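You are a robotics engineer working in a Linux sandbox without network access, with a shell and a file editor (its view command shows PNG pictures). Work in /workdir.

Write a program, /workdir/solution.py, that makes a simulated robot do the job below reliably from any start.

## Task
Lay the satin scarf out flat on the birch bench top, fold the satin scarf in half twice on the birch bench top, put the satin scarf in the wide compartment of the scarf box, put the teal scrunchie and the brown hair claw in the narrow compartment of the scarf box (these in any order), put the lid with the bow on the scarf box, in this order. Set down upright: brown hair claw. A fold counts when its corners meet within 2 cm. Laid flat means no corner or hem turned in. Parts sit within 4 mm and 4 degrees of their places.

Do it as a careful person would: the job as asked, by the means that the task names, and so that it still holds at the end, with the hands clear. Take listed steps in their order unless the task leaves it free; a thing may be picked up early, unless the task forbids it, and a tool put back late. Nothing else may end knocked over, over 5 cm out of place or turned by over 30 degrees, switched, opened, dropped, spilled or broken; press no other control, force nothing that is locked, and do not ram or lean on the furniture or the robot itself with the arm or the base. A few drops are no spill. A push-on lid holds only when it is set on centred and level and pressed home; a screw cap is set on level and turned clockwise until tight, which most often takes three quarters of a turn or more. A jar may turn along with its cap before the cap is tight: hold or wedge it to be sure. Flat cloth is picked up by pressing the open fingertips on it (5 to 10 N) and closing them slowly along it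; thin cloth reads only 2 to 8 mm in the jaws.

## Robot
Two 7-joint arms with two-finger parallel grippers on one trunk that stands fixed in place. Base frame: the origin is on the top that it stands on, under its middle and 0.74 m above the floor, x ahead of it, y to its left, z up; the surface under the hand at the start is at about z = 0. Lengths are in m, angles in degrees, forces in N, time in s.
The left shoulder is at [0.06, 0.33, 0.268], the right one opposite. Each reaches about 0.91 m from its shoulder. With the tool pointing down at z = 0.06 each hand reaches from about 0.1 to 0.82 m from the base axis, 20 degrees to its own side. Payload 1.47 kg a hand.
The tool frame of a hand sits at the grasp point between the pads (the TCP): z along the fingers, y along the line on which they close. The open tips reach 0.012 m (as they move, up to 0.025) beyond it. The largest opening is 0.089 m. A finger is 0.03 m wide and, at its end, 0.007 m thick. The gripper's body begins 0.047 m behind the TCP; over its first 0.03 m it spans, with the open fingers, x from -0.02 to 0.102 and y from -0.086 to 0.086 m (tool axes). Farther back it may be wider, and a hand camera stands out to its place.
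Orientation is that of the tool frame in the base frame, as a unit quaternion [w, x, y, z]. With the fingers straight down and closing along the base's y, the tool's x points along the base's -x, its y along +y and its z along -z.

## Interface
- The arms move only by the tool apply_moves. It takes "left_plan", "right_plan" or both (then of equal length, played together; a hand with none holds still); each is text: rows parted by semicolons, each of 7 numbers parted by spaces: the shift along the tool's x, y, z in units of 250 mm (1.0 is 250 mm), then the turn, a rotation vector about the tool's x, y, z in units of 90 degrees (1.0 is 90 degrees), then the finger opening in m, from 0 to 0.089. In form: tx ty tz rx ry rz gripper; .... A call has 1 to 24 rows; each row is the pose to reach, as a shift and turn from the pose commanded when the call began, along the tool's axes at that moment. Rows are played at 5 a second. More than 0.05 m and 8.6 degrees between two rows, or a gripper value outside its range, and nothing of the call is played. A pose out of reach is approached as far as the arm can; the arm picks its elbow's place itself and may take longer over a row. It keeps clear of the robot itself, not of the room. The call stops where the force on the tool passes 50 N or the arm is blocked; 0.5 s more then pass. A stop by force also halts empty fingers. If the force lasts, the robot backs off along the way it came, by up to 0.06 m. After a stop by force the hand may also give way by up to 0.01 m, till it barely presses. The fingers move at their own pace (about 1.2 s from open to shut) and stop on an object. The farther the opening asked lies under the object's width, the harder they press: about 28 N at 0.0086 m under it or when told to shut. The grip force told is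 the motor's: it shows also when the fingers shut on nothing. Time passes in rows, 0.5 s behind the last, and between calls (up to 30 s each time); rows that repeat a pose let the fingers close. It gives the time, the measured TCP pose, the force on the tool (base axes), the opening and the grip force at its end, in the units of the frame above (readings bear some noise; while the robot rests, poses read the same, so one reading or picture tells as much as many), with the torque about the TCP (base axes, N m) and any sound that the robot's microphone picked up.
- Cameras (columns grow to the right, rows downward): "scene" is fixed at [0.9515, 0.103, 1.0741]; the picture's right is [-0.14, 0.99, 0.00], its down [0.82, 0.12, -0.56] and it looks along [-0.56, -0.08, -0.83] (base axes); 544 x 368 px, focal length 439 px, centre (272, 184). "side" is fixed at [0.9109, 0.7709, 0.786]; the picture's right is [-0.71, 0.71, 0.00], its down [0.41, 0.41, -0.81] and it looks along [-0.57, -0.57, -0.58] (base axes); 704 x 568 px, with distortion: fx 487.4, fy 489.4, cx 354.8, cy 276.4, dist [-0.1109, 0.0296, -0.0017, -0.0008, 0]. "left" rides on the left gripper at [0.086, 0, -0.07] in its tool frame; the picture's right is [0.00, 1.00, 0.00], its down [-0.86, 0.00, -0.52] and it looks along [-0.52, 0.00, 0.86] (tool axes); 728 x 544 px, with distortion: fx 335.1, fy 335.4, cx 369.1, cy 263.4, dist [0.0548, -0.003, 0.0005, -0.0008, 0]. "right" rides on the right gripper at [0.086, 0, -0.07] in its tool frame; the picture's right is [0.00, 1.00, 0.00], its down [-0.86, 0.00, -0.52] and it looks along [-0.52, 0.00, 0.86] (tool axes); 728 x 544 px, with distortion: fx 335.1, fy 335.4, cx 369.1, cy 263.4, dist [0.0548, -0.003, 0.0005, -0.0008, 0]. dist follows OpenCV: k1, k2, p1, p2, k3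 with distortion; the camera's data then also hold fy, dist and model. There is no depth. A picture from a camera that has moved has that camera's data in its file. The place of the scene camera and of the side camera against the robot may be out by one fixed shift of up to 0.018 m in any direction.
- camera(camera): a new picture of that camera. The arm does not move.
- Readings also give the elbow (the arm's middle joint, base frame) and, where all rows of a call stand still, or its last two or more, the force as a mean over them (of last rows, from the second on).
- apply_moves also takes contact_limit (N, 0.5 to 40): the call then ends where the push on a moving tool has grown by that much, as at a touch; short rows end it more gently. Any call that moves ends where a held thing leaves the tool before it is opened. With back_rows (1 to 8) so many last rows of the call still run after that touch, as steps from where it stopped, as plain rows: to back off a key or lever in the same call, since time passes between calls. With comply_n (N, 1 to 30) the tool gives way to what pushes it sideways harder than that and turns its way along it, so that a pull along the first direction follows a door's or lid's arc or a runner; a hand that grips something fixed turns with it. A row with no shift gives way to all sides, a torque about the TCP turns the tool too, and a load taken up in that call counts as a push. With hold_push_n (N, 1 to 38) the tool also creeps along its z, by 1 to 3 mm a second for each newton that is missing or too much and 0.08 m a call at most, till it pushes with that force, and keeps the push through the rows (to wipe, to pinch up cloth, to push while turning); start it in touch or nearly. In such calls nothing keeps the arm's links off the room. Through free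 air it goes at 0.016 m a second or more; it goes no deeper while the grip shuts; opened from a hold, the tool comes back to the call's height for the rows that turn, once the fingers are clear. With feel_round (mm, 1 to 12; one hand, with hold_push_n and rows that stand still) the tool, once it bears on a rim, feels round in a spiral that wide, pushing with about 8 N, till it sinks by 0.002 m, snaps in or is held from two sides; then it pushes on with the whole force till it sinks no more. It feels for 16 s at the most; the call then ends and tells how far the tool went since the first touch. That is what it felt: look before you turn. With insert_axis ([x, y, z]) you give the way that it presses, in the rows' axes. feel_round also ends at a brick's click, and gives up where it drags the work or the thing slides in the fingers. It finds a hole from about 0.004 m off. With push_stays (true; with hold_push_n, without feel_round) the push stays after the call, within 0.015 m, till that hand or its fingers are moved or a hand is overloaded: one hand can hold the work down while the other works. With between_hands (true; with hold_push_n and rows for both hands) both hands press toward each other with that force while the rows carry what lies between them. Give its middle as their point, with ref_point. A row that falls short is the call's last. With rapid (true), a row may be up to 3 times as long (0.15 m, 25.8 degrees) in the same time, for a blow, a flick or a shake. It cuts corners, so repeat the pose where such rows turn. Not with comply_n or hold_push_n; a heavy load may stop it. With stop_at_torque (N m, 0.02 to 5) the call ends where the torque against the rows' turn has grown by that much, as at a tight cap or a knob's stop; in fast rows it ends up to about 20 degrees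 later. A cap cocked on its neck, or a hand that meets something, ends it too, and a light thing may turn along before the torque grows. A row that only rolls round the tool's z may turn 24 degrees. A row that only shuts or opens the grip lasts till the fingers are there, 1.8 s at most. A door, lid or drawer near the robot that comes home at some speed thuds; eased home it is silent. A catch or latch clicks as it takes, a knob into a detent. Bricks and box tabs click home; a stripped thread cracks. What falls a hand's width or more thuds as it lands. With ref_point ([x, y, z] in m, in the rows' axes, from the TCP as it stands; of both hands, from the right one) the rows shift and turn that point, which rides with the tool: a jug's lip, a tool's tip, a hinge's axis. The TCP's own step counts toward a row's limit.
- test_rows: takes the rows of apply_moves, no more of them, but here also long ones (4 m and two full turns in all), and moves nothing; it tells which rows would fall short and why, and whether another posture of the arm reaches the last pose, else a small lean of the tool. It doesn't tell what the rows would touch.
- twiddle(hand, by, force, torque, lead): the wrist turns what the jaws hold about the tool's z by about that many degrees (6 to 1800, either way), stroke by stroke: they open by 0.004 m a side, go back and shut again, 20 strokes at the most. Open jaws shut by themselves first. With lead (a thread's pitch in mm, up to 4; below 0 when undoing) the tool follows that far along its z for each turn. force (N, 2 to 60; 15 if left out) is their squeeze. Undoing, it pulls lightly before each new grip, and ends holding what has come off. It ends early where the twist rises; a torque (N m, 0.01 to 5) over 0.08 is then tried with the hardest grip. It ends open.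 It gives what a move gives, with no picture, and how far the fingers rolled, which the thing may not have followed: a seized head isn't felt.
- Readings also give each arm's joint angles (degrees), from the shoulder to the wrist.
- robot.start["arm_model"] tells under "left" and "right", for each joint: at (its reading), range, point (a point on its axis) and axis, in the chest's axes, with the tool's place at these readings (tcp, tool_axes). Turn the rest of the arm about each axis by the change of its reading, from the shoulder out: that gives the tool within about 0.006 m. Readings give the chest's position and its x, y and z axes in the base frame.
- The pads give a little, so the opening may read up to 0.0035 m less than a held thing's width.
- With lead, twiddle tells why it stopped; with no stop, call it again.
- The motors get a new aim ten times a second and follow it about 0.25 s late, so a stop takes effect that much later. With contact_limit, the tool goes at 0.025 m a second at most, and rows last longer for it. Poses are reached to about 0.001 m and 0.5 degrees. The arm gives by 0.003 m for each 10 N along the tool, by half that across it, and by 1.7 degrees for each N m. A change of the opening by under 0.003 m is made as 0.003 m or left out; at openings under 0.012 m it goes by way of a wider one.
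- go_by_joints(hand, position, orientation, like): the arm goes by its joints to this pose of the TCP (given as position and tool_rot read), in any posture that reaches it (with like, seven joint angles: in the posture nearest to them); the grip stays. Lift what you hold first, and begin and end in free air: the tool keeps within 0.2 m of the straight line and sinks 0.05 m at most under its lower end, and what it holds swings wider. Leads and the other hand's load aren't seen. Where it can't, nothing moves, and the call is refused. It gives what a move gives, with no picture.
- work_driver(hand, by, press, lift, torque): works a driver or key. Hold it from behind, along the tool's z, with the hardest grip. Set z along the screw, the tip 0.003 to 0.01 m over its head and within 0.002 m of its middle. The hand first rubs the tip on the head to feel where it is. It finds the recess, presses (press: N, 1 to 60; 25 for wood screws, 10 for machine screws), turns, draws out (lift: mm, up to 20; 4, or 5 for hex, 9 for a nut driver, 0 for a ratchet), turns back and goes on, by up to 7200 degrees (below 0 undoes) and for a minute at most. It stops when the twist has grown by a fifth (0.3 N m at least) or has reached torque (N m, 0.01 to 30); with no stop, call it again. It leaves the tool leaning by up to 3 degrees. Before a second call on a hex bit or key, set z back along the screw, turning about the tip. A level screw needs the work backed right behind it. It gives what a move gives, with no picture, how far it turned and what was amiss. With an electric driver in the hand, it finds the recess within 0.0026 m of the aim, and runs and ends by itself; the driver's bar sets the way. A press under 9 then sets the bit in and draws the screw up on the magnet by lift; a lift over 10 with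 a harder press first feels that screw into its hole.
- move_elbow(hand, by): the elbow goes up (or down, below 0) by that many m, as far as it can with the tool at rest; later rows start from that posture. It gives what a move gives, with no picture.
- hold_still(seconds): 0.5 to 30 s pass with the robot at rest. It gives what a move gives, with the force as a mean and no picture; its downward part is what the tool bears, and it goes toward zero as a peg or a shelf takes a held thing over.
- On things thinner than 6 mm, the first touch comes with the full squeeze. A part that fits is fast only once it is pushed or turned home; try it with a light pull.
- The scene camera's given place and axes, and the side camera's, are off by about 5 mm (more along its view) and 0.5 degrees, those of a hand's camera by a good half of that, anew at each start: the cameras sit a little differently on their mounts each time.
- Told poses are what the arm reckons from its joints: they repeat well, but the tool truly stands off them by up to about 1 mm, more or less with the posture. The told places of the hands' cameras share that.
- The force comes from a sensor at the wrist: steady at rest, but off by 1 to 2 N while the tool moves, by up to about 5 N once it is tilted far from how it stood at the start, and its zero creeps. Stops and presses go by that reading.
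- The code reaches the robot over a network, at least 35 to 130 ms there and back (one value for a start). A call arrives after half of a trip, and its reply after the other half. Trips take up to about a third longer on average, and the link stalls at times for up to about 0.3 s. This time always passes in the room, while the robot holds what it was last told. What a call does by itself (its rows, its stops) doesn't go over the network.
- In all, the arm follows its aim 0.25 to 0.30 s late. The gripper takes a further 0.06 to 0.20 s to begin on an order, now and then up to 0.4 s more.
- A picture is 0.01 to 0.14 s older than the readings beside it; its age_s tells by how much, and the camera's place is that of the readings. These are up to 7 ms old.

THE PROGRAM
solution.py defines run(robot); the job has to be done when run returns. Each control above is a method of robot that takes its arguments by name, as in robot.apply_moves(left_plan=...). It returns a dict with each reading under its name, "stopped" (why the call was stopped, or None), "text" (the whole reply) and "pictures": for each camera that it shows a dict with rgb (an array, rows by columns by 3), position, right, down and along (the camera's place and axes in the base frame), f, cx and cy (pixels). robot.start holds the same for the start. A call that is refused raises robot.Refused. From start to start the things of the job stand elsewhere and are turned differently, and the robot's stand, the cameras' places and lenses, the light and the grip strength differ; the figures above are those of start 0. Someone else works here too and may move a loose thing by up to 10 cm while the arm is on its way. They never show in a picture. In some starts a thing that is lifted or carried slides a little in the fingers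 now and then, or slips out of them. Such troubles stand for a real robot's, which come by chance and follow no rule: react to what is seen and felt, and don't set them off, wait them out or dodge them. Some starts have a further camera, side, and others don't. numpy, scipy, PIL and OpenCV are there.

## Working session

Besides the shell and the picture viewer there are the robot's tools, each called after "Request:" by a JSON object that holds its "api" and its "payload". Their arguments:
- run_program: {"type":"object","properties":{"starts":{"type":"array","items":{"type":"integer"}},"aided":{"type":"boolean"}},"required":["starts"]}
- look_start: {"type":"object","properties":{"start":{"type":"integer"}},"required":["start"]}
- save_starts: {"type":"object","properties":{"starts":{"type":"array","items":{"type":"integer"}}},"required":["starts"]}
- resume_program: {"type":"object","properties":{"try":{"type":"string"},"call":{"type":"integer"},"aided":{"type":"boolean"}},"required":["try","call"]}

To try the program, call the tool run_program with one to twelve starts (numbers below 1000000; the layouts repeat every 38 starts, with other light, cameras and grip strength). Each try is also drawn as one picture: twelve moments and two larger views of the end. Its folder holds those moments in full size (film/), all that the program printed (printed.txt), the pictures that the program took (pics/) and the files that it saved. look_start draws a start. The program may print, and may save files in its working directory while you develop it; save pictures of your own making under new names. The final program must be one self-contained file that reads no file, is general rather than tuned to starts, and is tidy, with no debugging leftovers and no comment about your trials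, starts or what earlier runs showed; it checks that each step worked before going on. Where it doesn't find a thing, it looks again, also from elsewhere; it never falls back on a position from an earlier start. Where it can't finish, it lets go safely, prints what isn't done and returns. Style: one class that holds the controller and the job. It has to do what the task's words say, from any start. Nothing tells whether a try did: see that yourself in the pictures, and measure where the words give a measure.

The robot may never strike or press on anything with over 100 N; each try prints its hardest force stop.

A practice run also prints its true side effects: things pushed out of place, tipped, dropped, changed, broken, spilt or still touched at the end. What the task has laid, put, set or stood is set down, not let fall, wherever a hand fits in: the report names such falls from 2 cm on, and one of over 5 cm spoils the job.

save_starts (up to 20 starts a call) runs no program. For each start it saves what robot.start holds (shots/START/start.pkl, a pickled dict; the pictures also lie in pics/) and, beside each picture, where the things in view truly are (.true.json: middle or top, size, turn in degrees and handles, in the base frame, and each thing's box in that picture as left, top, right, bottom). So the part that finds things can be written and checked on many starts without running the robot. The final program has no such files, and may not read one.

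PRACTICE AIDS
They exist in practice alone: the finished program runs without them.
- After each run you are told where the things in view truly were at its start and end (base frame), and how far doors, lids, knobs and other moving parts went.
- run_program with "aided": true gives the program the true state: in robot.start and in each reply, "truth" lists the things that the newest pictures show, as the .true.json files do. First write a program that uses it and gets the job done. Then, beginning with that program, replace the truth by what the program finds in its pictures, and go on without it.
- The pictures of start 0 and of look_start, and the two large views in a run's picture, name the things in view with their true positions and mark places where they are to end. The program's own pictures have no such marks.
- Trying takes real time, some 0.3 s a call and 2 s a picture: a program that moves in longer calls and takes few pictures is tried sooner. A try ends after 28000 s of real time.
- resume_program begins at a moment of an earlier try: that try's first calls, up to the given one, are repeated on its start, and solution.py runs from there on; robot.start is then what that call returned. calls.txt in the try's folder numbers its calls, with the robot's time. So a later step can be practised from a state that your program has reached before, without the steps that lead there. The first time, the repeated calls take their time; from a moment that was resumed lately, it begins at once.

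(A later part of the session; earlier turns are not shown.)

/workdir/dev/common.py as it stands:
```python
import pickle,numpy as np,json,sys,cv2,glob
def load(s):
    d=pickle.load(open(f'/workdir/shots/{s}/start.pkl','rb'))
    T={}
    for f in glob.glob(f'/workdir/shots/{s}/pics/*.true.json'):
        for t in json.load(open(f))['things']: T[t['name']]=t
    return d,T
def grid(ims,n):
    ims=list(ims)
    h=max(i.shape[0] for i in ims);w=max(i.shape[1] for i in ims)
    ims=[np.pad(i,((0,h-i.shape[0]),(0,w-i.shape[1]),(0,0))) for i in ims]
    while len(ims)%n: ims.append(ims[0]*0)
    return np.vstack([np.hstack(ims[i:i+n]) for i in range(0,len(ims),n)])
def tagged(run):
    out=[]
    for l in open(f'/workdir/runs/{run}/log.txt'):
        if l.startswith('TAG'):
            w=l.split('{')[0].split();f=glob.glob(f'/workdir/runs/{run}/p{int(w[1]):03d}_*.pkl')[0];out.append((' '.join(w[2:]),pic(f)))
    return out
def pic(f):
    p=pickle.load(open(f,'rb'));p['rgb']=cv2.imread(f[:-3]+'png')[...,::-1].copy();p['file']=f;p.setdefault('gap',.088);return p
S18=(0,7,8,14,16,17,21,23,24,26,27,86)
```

Request:
{"api": "run_program", "payload": {"starts": [760,764,771,787,768,791,773,777,781,784,783,774], "aided": true}}

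```text
start 760: the program ran to its end; ended at 326 s after 196 calls; force stops 0; side effects: scarf is still touched; picture: runs/033_start760/film.png
truly, at the start (base frame, m): satin scarf middle [0.338, -0.007, 0.018], its own corners [[0.383, -0.082, 0.0], [0.427, 0.051, 0.0], [0.265, 0.127, 0.003], [0.215, -0.097, 0.0]], 30% lying open; birch bench top top [0.238, -0.03, 0.0], turned 90.0 degrees; wide compartment of the scarf box top [0.529, 0.207, 0.004], turned -81.0 degrees; teal scrunchie middle [0.19, 0.232, 0.014], its own corners [[0.167, 0.249, 0.015], [0.176, 0.206, 0.013], [0.216, 0.223, 0.013], [0.19, 0.261, 0.014]], 72% lying open; narrow compartment of the scarf box top [0.387, 0.185, 0.004], turned -81.0 degrees; brown hair claw middle [0.227, 0.157, 0.019], turned -56.0 degrees; scarf box middle [0.493, 0.201, 0.021], turned -81.0 degrees; scarf box lid middle [0.484, -0.344, 0.021], turned 102.0 degrees; small dish middle [0.208, 0.194, 0.005], turned -64.0 degrees
truly, at the end (base frame, m): satin scarf middle [0.384, -0.25, 0.004], its own corners [[0.291, -0.317, 0.001], [0.291, -0.325, 0.003], [0.29, -0.321, 0.008], [0.289, -0.313, 0.0]], 24% lying open; birch bench top top [0.238, -0.03, 0.0], turned 90.0 degrees; wide compartment of the scarf box top [0.529, 0.207, 0.004], turned -81.0 degrees; teal scrunchie middle [0.199, 0.205, 0.014], its own corners [[0.176, 0.222, 0.015], [0.186, 0.179, 0.013], [0.226, 0.196, 0.013], [0.199, 0.234, 0.014]], 71% lying open; narrow compartment of the scarf box top [0.387, 0.185, 0.004], turned -81.0 degrees; brown hair claw middle [0.237, 0.129, 0.019], turned -55.0 degrees; scarf box middle [0.493, 0.201, 0.021], turned -81.0 degrees; scarf box lid middle [0.48, -0.541, 0.021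], turned 90.0 degrees; red scrunchie middle [0.24, -0.464, 0.014], its own corners [[0.263, -0.48, 0.014], [0.26, -0.444, 0.013], [0.216, -0.446, 0.013], [0.217, -0.48, 0.014]], 71% lying open; small dish middle [0.217, 0.167, 0.005], turned -63.0 degrees; order tray middle [0.195, -0.505, 0.006], turned 90.0 degrees; ribbon reel middle [0.15, -0.464, 0.015], turned 90.0 degrees; pink hair claw middle [0.24, -0.546, 0.019], turned 90.0 degrees
truly, parts that move: teal postal box right front ear turns from 90 (shut) to 0 (open) degrees: -0 at the start, -0 to -0 on the way, -0 at the end; teal postal box right side turns from 90 (shut) to 0 (open) degrees: 0 at the start, 0 to 0 on the way, 0 at the end

start 764: the program ran to its end; ended at 254 s after 152 calls; force stops 1, the hardest at 50 N; side effects: none; picture: runs/033_start764/film.png
truly, at the start (base frame, m): satin scarf middle [0.415, 0.036, 0.018], its own corners [[0.475, -0.038, 0.0], [0.49, 0.098, 0.0], [0.354, 0.153, 0.001], [0.258, -0.088, 0.0]], 41% lying open; birch bench top top [0.238, -0.03, 0.0], turned 90.0 degrees; wide compartment of the scarf box top [0.441, 0.25, 0.004], turned 81.0 degrees; teal scrunchie middle [0.235, 0.194, 0.014], its own corners [[0.258, 0.178, 0.015], [0.248, 0.221, 0.013], [0.208, 0.202, 0.013], [0.236, 0.165, 0.014]], 71% lying open; narrow compartment of the scarf box top [0.583, 0.228, 0.004], turned 81.0 degrees; brown hair claw middle [0.196, 0.268, 0.019], turned 126.0 degrees; scarf box middle [0.478, 0.244, 0.021], turned 81.0 degrees; scarf box lid middle [0.477, -0.319, 0.021], turned -159.0 degrees; small dish middle [0.215, 0.231, 0.005], turned 118.0 degrees
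truly, at the end (base frame, m): satin scarf middle [0.44, 0.255, 0.007], its own corners [[0.517, 0.159, 0.004], [0.523, 0.182, 0.01], [0.508, 0.162, 0.005], [0.519, 0.167, 0.005]], 26% lying open; birch bench top top [0.238, -0.03, 0.0], turned 90.0 degrees; wide compartment of the scarf box top [0.442, 0.256, 0.004], turned 81.0 degrees; teal scrunchie middle [0.235, 0.194, 0.014], its own corners [[0.258, 0.178, 0.015], [0.248, 0.221, 0.013], [0.208, 0.202, 0.013], [0.236, 0.165, 0.014]], 71% lying open; narrow compartment of the scarf box top [0.583, 0.234, 0.004], turned 81.0 degrees; brown hair claw middle [0.196, 0.268, 0.019], turned 126.0 degrees; scarf box middle [0.478, 0.25, 0.021], turned 81.0 degrees; scarf box lid middle [0.441, -0.5, 0.021], turned 180.0 degrees; red scrunchie middle [0.24, -0.464, 0.014], its own corners [[0.263, -0.48, 0.014], [0.26, -0.444, 0.013], [0.216, -0.447, 0.013], [0.217, -0.48, 0.014]], 71% lying open; pink hair claw middle [0.24, -0.546, 0.019], turned 90.0 degrees; order tray middle [0.195, -0.505, 0.006], turned 90.0 degrees; ribbon reel middle [0.15, -0.464, 0.015], turned 90.0 degrees; hair pin tin middle [0.15, -0.546, 0.014], turned 90.0 degrees; small dish middle [0.215, 0.231, 0.005], turned 118.0 degrees
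Done: the folded scarf, the scrunchie and the hair claw are in the box, and the lid is on.

start 771: the program ran to its end; ended at 258 s after 150 calls; force stops 0; side effects: none; picture: runs/033_start771/film.png
truly, at the start (base frame, m): satin scarf middle [0.315, -0.034, 0.018], its own corners [[0.351, -0.116, 0.0], [0.41, 0.004, 0.0], [0.243, 0.04, 0.0], [0.183, -0.134, 0.0]], 32% lying open; birch bench top top [0.238, -0.03, 0.0], turned 90.0 degrees; wide compartment of the scarf box top [0.533, 0.393, 0.004], turned 6.0 degrees; teal scrunchie middle [0.275, 0.151, 0.014], its own corners [[0.287, 0.125, 0.015], [0.299, 0.167, 0.013], [0.256, 0.171, 0.013], [0.261, 0.125, 0.014]], 71% lying open; narrow compartment of the scarf box top [0.548, 0.25, 0.004], turned 6.0 degrees; brown hair claw middle [0.278, 0.235, 0.019], turned 96.0 degrees; scarf box middle [0.537, 0.356, 0.021], turned 6.0 degrees; scarf box lid middle [0.49, -0.434, 0.021], turned -12.0 degrees; small dish middle [0.276, 0.193, 0.005], turned 88.0 degrees
truly, at the end (base frame, m): satin scarf middle [0.529, 0.409, 0.007], its own corners [[0.619, 0.33, 0.004], [0.615, 0.333, 0.013], [0.617, 0.327, 0.013], [0.613, 0.327, 0.006]], 25% lying open; birch bench top top [0.238, -0.03, 0.0], turned 90.0 degrees; wide compartment of the scarf box top [0.533, 0.393, 0.004], turned 6.0 degrees; teal scrunchie middle [0.275, 0.151, 0.014], its own corners [[0.287, 0.125, 0.015], [0.299, 0.167, 0.013], [0.256, 0.171, 0.013], [0.261, 0.126, 0.014]], 71% lying open; narrow compartment of the scarf box top [0.548, 0.251, 0.004], turned 6.0 degrees; brown hair claw middle [0.278, 0.235, 0.019], turned 96.0 degrees; scarf box middle [0.537, 0.356, 0.021], turned 6.0 degrees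; scarf box lid middle [0.48, -0.5, 0.021], turned 0.0 degrees; red scrunchie middle [0.24, -0.464, 0.014], its own corners [[0.263, -0.48, 0.014], [0.26, -0.444, 0.013], [0.216, -0.446, 0.013], [0.217, -0.48, 0.014]], 71% lying open; pink hair claw middle [0.24, -0.546, 0.019], turned 90.0 degrees; order tray middle [0.195, -0.505, 0.006], turned 90.0 degrees; ribbon reel middle [0.15, -0.464, 0.015], turned 90.0 degrees; hair pin tin middle [0.15, -0.546, 0.014], turned 90.0 degrees; small dish middle [0.276, 0.193, 0.005], turned 88.0 degrees
truly, parts that move: teal postal box right front ear turns from 90 (shut) to 0 (open) degrees: -0 at the start, -0 to -0 on the way, -0 at the end; teal postal box right lid wing turns from 90 (shut) to 0 (open) degrees: 0 at the start, 0 to 0 on the way, 0 at the end; teal postal box right back ear turns from 90 (shut) to 0 (open) degrees: 0 at the start, 0 to 0 on the way, 0 at the end
Done: the folded scarf, the scrunchie and the hair claw are in the box, and the lid is on.

start 787: the program ran to its end; ended at 255 s after 151 calls; force stops 0; side effects: none; picture: runs/033_start787/film.png
truly, at the start (base frame, m): satin scarf middle [0.367, -0.106, 0.017], its own corners [[0.437, -0.137, 0.0], [0.477, -0.033, 0.0], [0.238, -0.069, 0.0], [0.257, -0.214, 0.0]], 40% lying open; birch bench top top [0.238, -0.03, 0.0], turned 90.0 degrees; wide compartment of the scarf box top [0.435, 0.28, 0.004], turned 98.0 degrees; teal scrunchie middle [0.198, 0.23, 0.014], its own corners [[0.201, 0.202, 0.015], [0.226, 0.238, 0.013], [0.186, 0.255, 0.013], [0.177, 0.21, 0.014]], 72% lying open; narrow compartment of the scarf box top [0.577, 0.299, 0.004], turned 98.0 degrees; brown hair claw middle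 [0.226, 0.309, 0.019], turned 78.0 degrees; scarf box middle [0.472, 0.285, 0.021], turned 98.0 degrees; scarf box lid middle [0.476, -0.423, 0.021], turned -16.0 degrees; small dish middle [0.212, 0.27, 0.005], turned 70.0 degrees
truly, at the end (base frame, m): satin scarf middle [0.43, 0.291, 0.007], its own corners [[0.525, 0.22, 0.005], [0.529, 0.222, 0.005], [0.528, 0.242, 0.007], [0.524, 0.217, 0.008]], 26% lying open; birch bench top top [0.238, -0.03, 0.0], turned 90.0 degrees; wide compartment of the scarf box top [0.433, 0.288, 0.004], turned 97.0 degrees; teal scrunchie middle [0.198, 0.23, 0.014], its own corners [[0.201, 0.202, 0.015], [0.226, 0.238, 0.013], [0.186, 0.255, 0.013], [0.177, 0.21, 0.014]], 72% lying open; narrow compartment of the scarf box top [0.576, 0.306, 0.004], turned 97.0 degrees; brown hair claw middle [0.226, 0.309, 0.019], turned 78.0 degrees; scarf box middle [0.47, 0.293, 0.021], turned 97.0 degrees; scarf box lid middle [0.48, -0.461, 0.021], turned 0.0 degrees; red scrunchie middle [0.24, -0.464, 0.014], its own corners [[0.263, -0.48, 0.014], [0.26, -0.444, 0.013], [0.216, -0.446, 0.013], [0.217, -0.48, 0.014]], 71% lying open; pink hair claw middle [0.24, -0.546, 0.019], turned 90.0 degrees; order tray middle [0.195, -0.505, 0.006], turned 90.0 degrees; ribbon reel middle [0.15, -0.464, 0.015], turned 90.0 degrees; hair pin tin middle [0.15, -0.546, 0.014], turned 90.0 degrees; small dish middle [0.212, 0.27, 0.005], turned 70.0 degrees
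Done: the folded scarf, the scrunchie and the hair claw are in the box, and the lid is on.

start 768: the program ran to its end; ended at 297 s after 165 calls; force stops 0; side effects: none; picture: runs/033_start768/film.png
truly, at the start (base frame, m): satin scarf middle [0.361, -0.009, 0.022], its own corners [[0.384, -0.059, 0.0], [0.404, 0.077, 0.026], [0.331, 0.115, 0.005], [0.223, -0.087, 0.0]], 27% lying open; birch bench top top [0.238, -0.03, 0.0], turned 90.0 degrees; wide compartment of the scarf box top [0.504, 0.163, 0.004], turned -124.0 degrees; teal scrunchie middle [0.221, 0.267, 0.014], its own corners [[0.231, 0.24, 0.015], [0.247, 0.281, 0.013], [0.204, 0.289, 0.013], [0.205, 0.242, 0.014]], 71% lying open; narrow compartment of the scarf box top [0.385, 0.243, 0.004], turned -124.0 degrees; brown hair claw middle [0.231, 0.35, 0.019], turned 91.0 degrees; scarf box middle [0.473, 0.184, 0.021], turned -124.0 degrees; scarf box lid middle [0.461, -0.295, 0.021], turned -4.0 degrees; small dish middle [0.226, 0.308, 0.005], turned 83.0 degrees
truly, at the end (base frame, m): satin scarf middle [0.497, 0.157, 0.008], its own corners [[0.525, 0.042, 0.009], [0.517, 0.042, 0.007], [0.517, 0.045, 0.006], [0.533, 0.054, 0.01]], 26% lying open; birch bench top top [0.238, -0.03, 0.0], turned 90.0 degrees; wide compartment of the scarf box top [0.504, 0.163, 0.004], turned -124.0 degrees; teal scrunchie middle [0.221, 0.267, 0.014], its own corners [[0.231, 0.24, 0.015], [0.247, 0.281, 0.013], [0.204, 0.289, 0.013], [0.205, 0.242, 0.014]], 71% lying open; narrow compartment of the scarf box top [0.385, 0.244, 0.004], turned -124.0 degrees; brown hair claw middle [0.231, 0.35, 0.019], turned 91.0 degrees; scarf box middle [0.473, 0.184, 0.021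], turned -124.0 degrees; scarf box lid middle [0.46, 0.541, 0.021], turned -90.0 degrees; red scrunchie middle [0.24, -0.464, 0.014], its own corners [[0.263, -0.48, 0.014], [0.26, -0.444, 0.013], [0.216, -0.446, 0.013], [0.217, -0.48, 0.014]], 71% lying open; pink hair claw middle [0.24, -0.546, 0.019], turned 90.0 degrees; order tray middle [0.195, -0.505, 0.006], turned 90.0 degrees; ribbon reel middle [0.15, -0.464, 0.015], turned 90.0 degrees; hair pin tin middle [0.15, -0.546, 0.014], turned 90.0 degrees; small dish middle [0.226, 0.308, 0.005], turned 83.0 degrees
truly, parts that move: teal postal box right back ear turns from 90 (shut) to 0 (open) degrees: 0 at the start, 0 to 0 on the way, 0 at the end; teal postal box right front ear turns from 90 (shut) to 0 (open) degrees: -0 at the start, -0 to -0 on the way, -0 at the end; teal postal box right side turns from 90 (shut) to 0 (open) degrees: 0 at the start, 0 to 0 on the way, 0 at the end
Done: the folded scarf, the scrunchie and the hair claw are in the box, and the lid is on.

start 791: the program ran to its end; ended at 228 s after 141 calls; force stops 0; side effects: none; picture: runs/033_start791/film.png
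truly, at the start (base frame, m): satin scarf middle [0.322, -0.057, 0.02], its own corners [[0.372, -0.105, 0.0], [0.407, 0.028, 0.003], [0.204, 0.066, 0.006], [0.202, -0.202, 0.0]], 38% lying open; birch bench top top [0.238, -0.03, 0.0], turned 90.0 degrees; wide compartment of the scarf box top [0.505, 0.239, 0.004], turned -7.0 degrees; teal scrunchie middle [0.234, 0.263, 0.014], its own corners [[0.249, 0.239, 0.015], [0.256, 0.282, 0.013], [0.213, 0.281, 0.013], [0.224, 0.236, 0.014]], 73% lying open; narrow compartment of the scarf box top [0.488, 0.096, 0.004], turned -7.0 degrees; brown hair claw middle [0.227, 0.347, 0.019], turned 103.0 degrees; scarf box middle [0.501, 0.202, 0.021], turned -7.0 degrees; scarf box lid middle [0.502, -0.301, 0.021], turned 11.0 degrees; small dish middle [0.231, 0.305, 0.005], turned 95.0 degrees
truly, at the end (base frame, m): satin scarf middle [0.504, 0.256, 0.007], its own corners [[0.584, 0.165, 0.005], [0.585, 0.17, 0.004], [0.576, 0.169, 0.007], [0.576, 0.165, 0.006]], 26% lying open; birch bench top top [0.238, -0.03, 0.0], turned 90.0 degrees; wide compartment of the scarf box top [0.506, 0.246, 0.004], turned -7.0 degrees; teal scrunchie middle [0.234, 0.263, 0.014], its own corners [[0.249, 0.239, 0.015], [0.256, 0.282, 0.013], [0.213, 0.281, 0.013], [0.224, 0.236, 0.014]], 73% lying open; narrow compartment of the scarf box top [0.49, 0.104, 0.004], turned -7.0 degrees; brown hair claw middle [0.227, 0.347, 0.019], turned 103.0 degrees; scarf box middle [0.502, 0.209, 0.021], turned -7.0 degrees; scarf box lid middle [0.481, -0.559, 0.021], turned 90.0 degrees; red scrunchie middle [0.24, -0.464, 0.014], its own corners [[0.263, -0.48, 0.014], [0.26, -0.444, 0.013], [0.216, -0.446, 0.013], [0.217, -0.48, 0.014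]], 71% lying open; pink hair claw middle [0.24, -0.546, 0.019], turned 90.0 degrees; order tray middle [0.195, -0.505, 0.006], turned 90.0 degrees; ribbon reel middle [0.15, -0.464, 0.015], turned 90.0 degrees; small dish middle [0.231, 0.305, 0.005], turned 95.0 degrees; hair pin tin middle [0.15, -0.546, 0.014], turned 90.0 degrees
Done: the folded scarf, the scrunchie and the hair claw are in the box, and the lid is on.

start 773: the program ran to its end; ended at 280 s after 166 calls; force stops 0; side effects: none; picture: runs/033_start773/film.png
truly, at the start (base frame, m): satin scarf middle [0.353, 0.024, 0.02], its own corners [[0.378, -0.062, 0.002], [0.437, 0.066, 0.001], [0.263, 0.099, 0.0], [0.222, -0.054, 0.004]], 31% lying open; wide compartment of the scarf box top [0.53, 0.27, 0.004], turned -179.0 degrees; teal scrunchie middle [0.248, 0.234, 0.014], its own corners [[0.219, 0.232, 0.015], [0.254, 0.205, 0.013], [0.274, 0.244, 0.013], [0.229, 0.256, 0.014]], 71% lying open; narrow compartment of the scarf box top [0.527, 0.413, 0.004], turned -179.0 degrees; brown hair claw middle [0.325, 0.2, 0.019], turned -15.0 degrees; scarf box middle [0.529, 0.307, 0.021], turned -179.0 degrees; scarf box lid middle [0.482, -0.307, 0.021], turned 27.0 degrees; small dish middle [0.286, 0.217, 0.005], turned -23.0 degrees
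truly, at the end (base frame, m): satin scarf middle [0.533, 0.275, 0.007], its own corners [[0.621, 0.343, 0.009], [0.614, 0.364, 0.005], [0.614, 0.367, 0.005], [0.619, 0.348, 0.009]], 27% lying open; birch bench top top [0.238, -0.03, 0.0], turned 90.0 degrees; wide compartment of the scarf box top [0.53, 0.27, 0.004], turned -179.0 degrees; teal scrunchie middle [0.248, 0.234, 0.014], its own corners [[0.219, 0.232, 0.015], [0.254, 0.205, 0.013], [0.274, 0.244, 0.013], [0.229, 0.256, 0.014]], 71% lying open; narrow compartment of the scarf box top [0.527, 0.413, 0.004], turned -179.0 degrees; brown hair claw middle [0.325, 0.2, 0.019], turned -15.0 degrees; scarf box middle [0.529, 0.307, 0.021], turned -179.0 degrees; scarf box lid middle [0.479, -0.46, 0.021], turned 0.0 degrees; red scrunchie middle [0.24, -0.464, 0.014], its own corners [[0.263, -0.48, 0.014], [0.26, -0.444, 0.013], [0.216, -0.447, 0.013], [0.217, -0.48, 0.014]], 71% lying open; pink hair claw middle [0.24, -0.546, 0.019], turned 90.0 degrees; order tray middle [0.195, -0.505, 0.006], turned 90.0 degrees; ribbon reel middle [0.15, -0.464, 0.015], turned 90.0 degrees; hair pin tin middle [0.15, -0.546, 0.014], turned 90.0 degrees; small dish middle [0.286, 0.217, 0.005], turned -23.0 degrees
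Done: the folded scarf, the scrunchie and the hair claw are in the box, and the lid is on.

start 777: the program ran to its end; ended at 285 s after 164 calls; force stops 0; side effects: none; picture: runs/033_start777/film.png
truly, at the start (base frame, m): satin scarf middle [0.429, 0.013, 0.019], its own corners [[0.416, -0.089, 0.0], [0.51, 0.018, 0.0], [0.379, 0.121, 0.0], [0.283, 0.004, 0.002]], 33% lying open; birch bench top top [0.288, 0.164, 0.0], turned 45.0 degrees; wide compartment of the scarf box top [0.669, 0.169, 0.004], turned -47.0 degrees; teal scrunchie middle [0.459, 0.338, 0.014], its own corners [[0.454, 0.366, 0.015], [0.431, 0.329, 0.013], [0.472, 0.313, 0.013], [0.479, 0.359, 0.014]], 72% lying open; narrow compartment of the scarf box top [0.563, 0.072, 0.004], turned -47.0 degrees; brown hair claw middle [0.433, 0.258, 0.019], turned -99.0 degrees; scarf box middle [0.642, 0.144, 0.021], turned -47.0 degrees; scarf box lid middle [0.262, -0.201, 0.021], turned 52.0 degrees; small dish middle [0.446, 0.298, 0.005], turned -107.0 degrees
truly, at the end (base frame, m): satin scarf middle [0.676, 0.173, 0.01], its own corners [[0.782, 0.137, 0.006], [0.792, 0.169, 0.004], [0.796, 0.162, 0.005], [0.796, 0.159, 0.01]], 25% lying open; birch bench top top [0.288, 0.164, 0.0], turned 45.0 degrees; wide compartment of the scarf box top [0.669, 0.169, 0.004], turned -47.0 degrees; teal scrunchie middle [0.459, 0.338, 0.014], its own corners [[0.454, 0.366, 0.015], [0.431, 0.329, 0.013], [0.472, 0.313, 0.013], [0.479, 0.359, 0.014]], 72% lying open; narrow compartment of the scarf box top [0.563, 0.072, 0.004], turned -47.0 degrees; brown hair claw middle [0.433, 0.258, 0.019], turned -99.0 degrees; scarf box middle [0.642, 0.144, 0.021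], turned -47.0 degrees; scarf box lid middle [0.42, 0.561, 0.021], turned 90.0 degrees; small dish middle [0.446, 0.298, 0.005], turned -107.0 degrees
truly, parts that move: right window handle turns from 0 (shut) to 90 (open) degrees: 0 at the start, 0 to 0 on the way, 0 at the end
Done: the folded scarf, the scrunchie and the hair claw are in the box, and the lid is on.

start 781: the program ran to its end; ended at 288 s after 169 calls; force stops 0; side effects: none; picture: runs/033_start781/film.png
truly, at the start (base frame, m): satin scarf middle [0.448, 0.045, 0.018], its own corners [[0.423, -0.044, 0.0], [0.549, 0.004, 0.0], [0.408, 0.153, 0.0], [0.317, 0.027, 0.003]], 31% lying open; birch bench top top [0.288, 0.164, 0.0], turned 45.0 degrees; wide compartment of the scarf box top [0.646, 0.245, 0.004], turned 49.0 degrees; teal scrunchie middle [0.459, 0.38, 0.014], its own corners [[0.438, 0.361, 0.015], [0.482, 0.361, 0.013], [0.473, 0.404, 0.013], [0.43, 0.385, 0.014]], 71% lying open; narrow compartment of the scarf box top [0.754, 0.15, 0.004], turned 49.0 degrees; brown hair claw middle [0.54, 0.402, 0.019], turned 23.0 degrees; scarf box middle [0.674, 0.22, 0.021], turned 49.0 degrees; scarf box lid middle [0.231, -0.158, 0.021], turned 137.0 degrees; small dish middle [0.499, 0.391, 0.005], turned 15.0 degrees; right window handle middle [0.182, 0.717, 0.607], turned to 0.0 degrees (shut 0.0, open 90.0)
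truly, at the end (base frame, m): satin scarf middle [0.643, 0.245, 0.008], its own corners [[0.764, 0.253, 0.005], [0.759, 0.247, 0.004], [0.749, 0.277, 0.005], [0.765, 0.254, 0.01]], 26% lying open; birch bench top top [0.288, 0.164, 0.0], turned 45.0 degrees; wide compartment of the scarf box top [0.642, 0.247, 0.004], turned 49.0 degrees; teal scrunchie middle [0.459, 0.38, 0.014], its own corners [[0.438, 0.361, 0.015], [0.482, 0.361, 0.013], [0.473, 0.404, 0.013], [0.43, 0.385, 0.014]], 71% lying open; narrow compartment of the scarf box top [0.751, 0.154, 0.004], turned 49.0 degrees; brown hair claw middle [0.54, 0.402, 0.019], turned 23.0 degrees; scarf box middle [0.67, 0.223, 0.021], turned 49.0 degrees; scarf box lid middle [0.738, 0.518, 0.021], turned -135.0 degrees; small dish middle [0.499, 0.391, 0.005], turned 15.0 degrees
truly, parts that move: right window handle turns from 0 (shut) to 90 (open) degrees: 0 at the start, 0 to 0 on the way, 0 at the end

start 784: the program ran to its end; ended at 341 s after 190 calls; force stops 0; side effects: scarf is still touched; picture: runs/033_start784/film.png
truly, at the start (base frame, m): satin scarf middle [0.264, 0.105, 0.019], its own corners [[0.277, 0.03, 0.0], [0.371, 0.112, 0.0], [0.22, 0.18, 0.0], [0.085, 0.043, 0.0]], 36% lying open; birch bench top top [0.217, 0.235, 0.0], turned 45.0 degrees; wide compartment of the scarf box top [0.613, 0.327, 0.004], turned 40.0 degrees; teal scrunchie middle [0.388, 0.446, 0.014], its own corners [[0.37, 0.424, 0.015], [0.414, 0.432, 0.013], [0.398, 0.473, 0.013], [0.359, 0.447, 0.014]], 70% lying open; narrow compartment of the scarf box top [0.706, 0.218, 0.004], turned 40.0 degrees; brown hair claw middle [0.464, 0.482, 0.019], turned 33.0 degrees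; scarf box middle [0.637, 0.299, 0.021], turned 40.0 degrees; scarf box lid middle [0.18, -0.121, 0.021], turned -39.0 degrees; small dish middle [0.426, 0.464, 0.005], turned 25.0 degrees
truly, at the end (base frame, m): satin scarf middle [0.359, -0.046, 0.005], its own corners [[0.381, -0.144, 0.012], [0.354, -0.167, 0.005], [0.358, -0.166, 0.0], [0.376, -0.11, 0.003]], 25% lying open; birch bench top top [0.217, 0.235, 0.0], turned 45.0 degrees; wide compartment of the scarf box top [0.613, 0.327, 0.004], turned 40.0 degrees; teal scrunchie middle [0.388, 0.446, 0.014], its own corners [[0.37, 0.424, 0.015], [0.414, 0.432, 0.013], [0.398, 0.473, 0.013], [0.359, 0.447, 0.014]], 70% lying open; narrow compartment of the scarf box top [0.706, 0.218, 0.004], turned 40.0 degrees; brown hair claw middle [0.464, 0.482, 0.019], turned 33.0 degrees; scarf box middle [0.637, 0.299, 0.021], turned 40.0 degrees; scarf box lid middle [0.7, 0.603, 0.021], turned -90.0 degrees; red scrunchie middle [-0.088, -0.074, 0.014], its own corners [[-0.083, -0.101, 0.014], [-0.06, -0.074, 0.013], [-0.092, -0.044, 0.013], [-0.115, -0.069, 0.014]], 71% lying open; order tray middle [-0.148, -0.071, 0.006], turned 45.0 degrees; ribbon reel middle [-0.151, -0.01, 0.015], turned 45.0 degrees; pink hair claw middle [-0.146, -0.132, 0.019], turned 45.0 degrees

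start 783: the program ran to its end; ended at 288 s after 165 calls; force stops 0; side effects: scarf is still touched; picture: runs/033_start783/film.png
truly, at the start (base frame, m): satin scarf middle [0.289, 0.154, 0.019], its own corners [[0.265, 0.068, 0.0], [0.365, 0.175, 0.005], [0.248, 0.258, 0.0], [0.164, 0.132, 0.0]], 31% lying open; birch bench top top [0.217, 0.235, 0.0], turned 45.0 degrees; wide compartment of the scarf box top [0.588, 0.303, 0.004], turned 43.0 degrees; teal scrunchie middle [0.372, 0.346, 0.014], its own corners [[0.393, 0.328, 0.015], [0.387, 0.371, 0.013], [0.346, 0.357, 0.013], [0.37, 0.317, 0.014]], 70% lying open; narrow compartment of the scarf box top [0.686, 0.198, 0.004], turned 43.0 degrees; brown hair claw middle [0.34, 0.424, 0.019], turned 120.0 degrees; scarf box middle [0.613, 0.276, 0.021], turned 43.0 degrees; scarf box lid middle [0.161, -0.148, 0.021], turned 49.0 degrees; small dish middle [0.356, 0.385, 0.005], turned 112.0 degrees
truly, at the end (base frame, m): satin scarf middle [0.489, 0.206, 0.16], its own corners [[0.549, 0.152, 0.084], [0.528, 0.136, 0.101], [0.534, 0.129, 0.09], [0.542, 0.13, 0.088]], 8% lying open; birch bench top top [0.217, 0.235, 0.0], turned 45.0 degrees; wide compartment of the scarf box top [0.588, 0.303, 0.004], turned 43.0 degrees; teal scrunchie middle [0.372, 0.346, 0.014], its own corners [[0.393, 0.328, 0.015], [0.387, 0.371, 0.013], [0.346, 0.357, 0.013], [0.37, 0.317, 0.014]], 70% lying open; narrow compartment of the scarf box top [0.686, 0.198, 0.004], turned 43.0 degrees; brown hair claw middle [0.34, 0.424, 0.019], turned 120.0 degrees; scarf box middle [0.613, 0.276, 0.021], turned 43.0 degrees; scarf box lid middle [0.739, 0.519, 0.021], turned 45.0 degrees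; small dish middle [0.356, 0.385, 0.005], turned 112.0 degrees

start 774: the program ran to its end; ended at 252 s after 146 calls; force stops 0; side effects: none; picture: runs/033_start774/film.png
truly, at the start (base frame, m): satin scarf middle [0.429, 0.034, 0.021], its own corners [[0.418, -0.049, 0.0], [0.537, 0.026, 0.006], [0.466, 0.156, 0.004], [0.303, -0.003, 0.0]], 31% lying open; birch bench top top [0.288, 0.164, 0.0], turned 45.0 degrees; wide compartment of the scarf box top [0.563, 0.155, 0.004], turned 144.0 degrees; teal scrunchie middle [0.45, 0.367, 0.014], its own corners [[0.45, 0.395, 0.015], [0.422, 0.362, 0.013], [0.459, 0.341, 0.013], [0.474, 0.385, 0.014]], 71% lying open; narrow compartment of the scarf box top [0.647, 0.271, 0.004], turned 144.0 degrees; brown hair claw middle [0.413, 0.292, 0.019], turned -108.0 degrees; scarf box middle [0.585, 0.185, 0.021], turned 144.0 degrees; scarf box lid middle [0.264, -0.194, 0.021], turned 118.0 degrees; small dish middle [0.432, 0.33, 0.005], turned -116.0 degrees; right window handle middle [0.182, 0.717, 0.607], turned to 0.0 degrees (shut 0.0, open 90.0)
truly, at the end (base frame, m): satin scarf middle [0.57, 0.161, 0.007], its own corners [[0.593, 0.042, 0.005], [0.589, 0.047, 0.004], [0.622, 0.06, 0.019], [0.591, 0.043, 0.007]], 27% lying open; birch bench top top [0.288, 0.164, 0.0], turned 45.0 degrees; wide compartment of the scarf box top [0.563, 0.156, 0.004], turned 144.0 degrees; teal scrunchie middle [0.45, 0.367, 0.014], its own corners [[0.45, 0.395, 0.015], [0.422, 0.362, 0.013], [0.459, 0.341, 0.013], [0.474, 0.385, 0.014]], 71% lying open; narrow compartment of the scarf box top [0.648, 0.272, 0.004], turned 144.0 degrees; brown hair claw middle [0.413, 0.292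, 0.019], turned -108.0 degrees; scarf box middle [0.585, 0.186, 0.021], turned 144.0 degrees; scarf box lid middle [0.66, 0.54, 0.021], turned 45.0 degrees; small dish middle [0.432, 0.33, 0.005], turned -116.0 degrees
truly, parts that move: right window handle turns from 0 (shut) to 90 (open) degrees: 0 at the start, 0 to 0 on the way, 0 at the end; teal postal box right lid wing turns from 90 (shut) to 0 (open) degrees: 0 at the start, 0 to 0 on the way, 0 at the end; teal postal box right front ear turns from 90 (shut) to 0 (open) degrees: -0 at the start, -0 to -0 on the way, -0 at the end; teal postal box right side turns from 90 (shut) to 0 (open) degrees: 0 at the start, 0 to 0 on the way, 0 at the end; teal postal box right back ear turns from 90 (shut) to 0 (open) degrees: 0 at the start, 0 to 0 on the way, 0 at the end
Done: the folded scarf, the scrunchie and the hair claw are in the box, and the lid is on.
```

```bash
cd /workdir/dev; cp -r src src_033; for r in 760 764 771 787 768 791 773 777 781 784 783 774; do echo "== $r"; grep -E '^(ERR|SNAP|STEP box|FOLD|XFER|flat|NOTE (jam|beh)|SHAKE)' ../runs/033_start$r/log.txt | sed -E 's/^FOLD (.) dz 0 (t=[0-9]+ #[0-9]+ [-0-9]+ [0-9.]+).*/F\1 \2/; s/^(ERR fold1 [A-Za-z]+ [0-9]+).*/\1/; s/ERR |SNAP |flat\? |NOTE //; s/ at $//' | cut -c1-90 | tr '\n' ';'; echo; done
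```

```text
== 760
0.29;0.3;jam ['right'];0.38;0.85;0.96;0.98;F1 t=246 #140 -178 15.8;fold1 True 12;z [12 0 5 2];F2 t=276 #163 -88 13.7;fold2 True 12 [177 171 171 170] 0.98 [14 19 11 8][-79 -78 -79 -81];z [9 2 1 0];XFER #188 t=312 [1 6 -2 -5][0 1 0 -2];
== 764
0.41;0.9;0.98;F1 t=122 #74 87 9.8;fold1 True 16;z [9 0 8 1];F2 t=153 #97 -3 9.4;fold2 True 37 [171 168 180 170] 1.02 [-13 5 -22 -8][105 93 117 112];z [8 0 0 0];XFER #122 t=192 [-3 15 -13 1][-2 -14 10 5];under [-5 16 -12 1][-4 -13 10 6];held True 2.5 [-10 16 -10 4][-1 -14 10 6];box True 25 [173 175 175 178] 1.03 [-16 8 0 8][1 -6 2 3];z [10 5 5 4] at [2 -4];STEP box_scarf None t=252;
== 771
0.31;0.82;0.99;F1 t=132 #73 91 12.3;fold1 True 9;z [7 1 2 0];F2 t=165 #97 3 10.9;fold2 True 16 [170 168 179 173] 0.98 [0 7 2 7][87 88 90 92];z [11 16 4 1];XFER #120 t=198 [-4 3 -2 3][-2 -1 1 3];jam ['right'];under [-4 2 -2 3][-3 -3 2 3];held True 2.5 [-3 3 -2 3][-3 -3 2 4];box True 10 [172 178 167 173] 0.99 [-4 2 2 -1][-1 1 -3 3];z [13 13 6 4] at [-17 -5];STEP box_scarf None t=256;
== 787
0.4;0.94;0.99;F1 t=127 #75 93 12.2;fold1 True 6;z [6 1 9 7];F2 t=157 #98 4 10.9;fold2 True 9 [171 175 178 176] 1.01 [5 12 6 8][83 83 86 89];z [4 4 1 0];XFER #122 t=191 [-3 4 -1 0][-2 -3 1 4];jam ['right'];under [-7 6 0 1][-4 -5 3 6];held True 2.6 [-13 8 3 2][-1 -6 2 5];box True 25 [181 175 174 175] 1.05 [-17 8 5 3][2 -3 -2 2];z [7 8 5 5] at [-4 -7];STEP box_scarf None t=252;
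== 768
0.26;0.88;0.98;F1 t=156 #85 88 21.0;fold1 True 10;z [12 3 1 1];F2 t=190 #108 0 12.4;fold2 True 12 [167 169 177 170] 0.99 [3 13 6 2][86 86 88 87];z [13 7 5 2];XFER #133 t=230 [-3 7 0 -4][-1 -1 1 0];jam ['right'];under [-6 8 1 -3][-3 -3 4 2];held True 2.6 [-8 8 2 -3][-2 -3 3 2];box True 20 [173 169 183 171] 1.01 [-13 2 7 4][3 4 -3 -4];z [10 9 7 6] at [7 -5];STEP box_scarf None t=293;
== 791
0.37;0.98;F1 t=107 #65 74 18.3;fold1 True 9;z [9 0 10 6];F2 t=137 #88 -19 8.7;fold2 True 14 [173 177 177 172] 1.01 [3 9 6 1][83 80 92 90];z [5 5 1 0];XFER #111 t=168 [-2 4 1 -3][-3 -6 6 4];under [-3 4 2 -3][-5 -7 8 5];held True 2.4 [-3 4 2 -3][-5 -8 8 5];box True 10 [175 174 174 176] 1.03 [-1 3 1 -4][-5 -4 4 4];z [7 6 5 4] at [-12 -6];STEP box_scarf None t=225;
== 773
0.3;0.58;0.83;1.0;F1 t=152 #91 -90 10.5;fold1 True 8;z [11 4 3 0];F2 t=183 #114 1 12.6;fold2 True 16 [172 175 179 176] 1.01 [6 16 3 2][-100 -98 -100 -95];z [7 7 2 0];XFER #136 t=213 [0 9 -3 -5][-2 0 -2 3];under [-2 5 0 -2][2 4 -6 -1];held True 2.7 [-3 4 1 -1][3 5 -6 -1];box True 25 [174 180 179 183] 1.07 [-13 -8 12 9][-4 -2 3 3];z [9 9 5 5] at [7 2];STEP box_scarf None t=277;
== 777
0.34;0.79;0.93;0.98;F1 t=158 #89 -136 19.1;fold1 True 7;z [7 1 3 1];F2 t=188 #113 -43 12.1;fold2 True 14 [173 179 175 172] 1.0 [7 20 20 17][-90 -89 -88 -83];z [6 8 1 0];XFER #139 t=226 [-9 4 4 1][-3 -2 0 5];under [-10 5 5 1][-1 1 -2 3];held True 2.3 [-12 6 5 2][-2 1 -2 3];box True 34 [164 175 175 177] 1.02 [-20 5 7 9][-8 -1 1 9];z [6 10 5 4] at [9 -1];STEP box_scarf None t=283;
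== 781
0.31;0.64;0.75;0.99;F1 t=166 #94 -44 10.3;fold1 True 7;z [10 3 11 8];F2 t=196 #118 -133 7.8;fold2 True 15 [179 177 169 175] 1.0 [-3 11 9 6][86 89 93 87];z [3 9 1 0];XFER #142 t=230 [-8 5 3 0][-3 0 4 -2];under [-8 6 3 0][-3 -2 5 -1];held True 2.4 [-9 6 3 0][-1 -2 5 -1];box True 32 [186 173 174 179] 1.09 [-20 7 7 7][8 1 0 -8];z [5 10 5 4] at [1 -5];STEP box_scarf None t=288;
== 784
0.36;0.49;0.56;0.39;0.45;SHAKE;0.41;0.9;0.99;F1 t=282 #146 -46 13.9;jam ['left'];fold1 True 8;z [7 0 2 2];F2 t=315 #171 -137 12.6;
== 783
0.3;0.6;0.92;0.98;F1 t=181 #98 -47 11.1;fold1 True 8;z [6 1 2 0];F2 t=212 #122 -137 6.7;fold2 True 16 [179 169 172 170] 0.98 [1 10 8 6][86 90 94 87];z [16 15 4 1];XFER #147 t=247 [-5 4 2 0][-3 1 4 -2];under [-6 4 1 0][-5 -1 6 0];held True 2.3 [-7 5 2 0][-5 -1 6 0];
== 774
0.32;0.75;0.98;F1 t=133 #73 -47 19.3;fold1 True 8;z [11 4 11 5];F2 t=163 #97 -138 10.2;fold2 True 17 [177 176 167 174] 1.0 [-5 10 3 -2][102 97 101 102];z [8 4 1 1];XFER #121 t=197 [-7 8 2 -3][2 -4 1 1];under [-5 8 1 -4][0 -5 3 2];held True 2.6 [-11 10 3 -2][7 -7 0 0];box True 39 [173 176 178 184] 1.11 [-24 9 8 7][9 -2 0 -7];z [19 7 5 4] at [-9 -3];STEP box_scarf None t=249;
```

```bash
cd /workdir/dev; cat tg.py; python3 tg.py 033 box 3 620
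```

```text
import sys
from common import *
# tg.py runprefix tagprefix ncols width
ims=[]
for d in sorted(glob.glob(f'/workdir/runs/{sys.argv[1]}*')):
    r=d.split('/')[-1]
    for tag,p in tagged(r):
        if any(tag.startswith(t) for t in sys.argv[2].split(',')):
            im=p['rgb'][...,::-1].copy();k=float(sys.argv[4])/im.shape[1];im=cv2.resize(im,None,fx=k,fy=k,interpolation=cv2.INTER_AREA)
            cv2.putText(im,r[4:]+' '+tag,(3,14),0,.5,(0,0,255),1);ims.append(im)
g=grid(ims,int(sys.argv[3]));cv2.imwrite('m.png',g);print(len(ims),g.shape)
9 (1389, 1860, 3)
```

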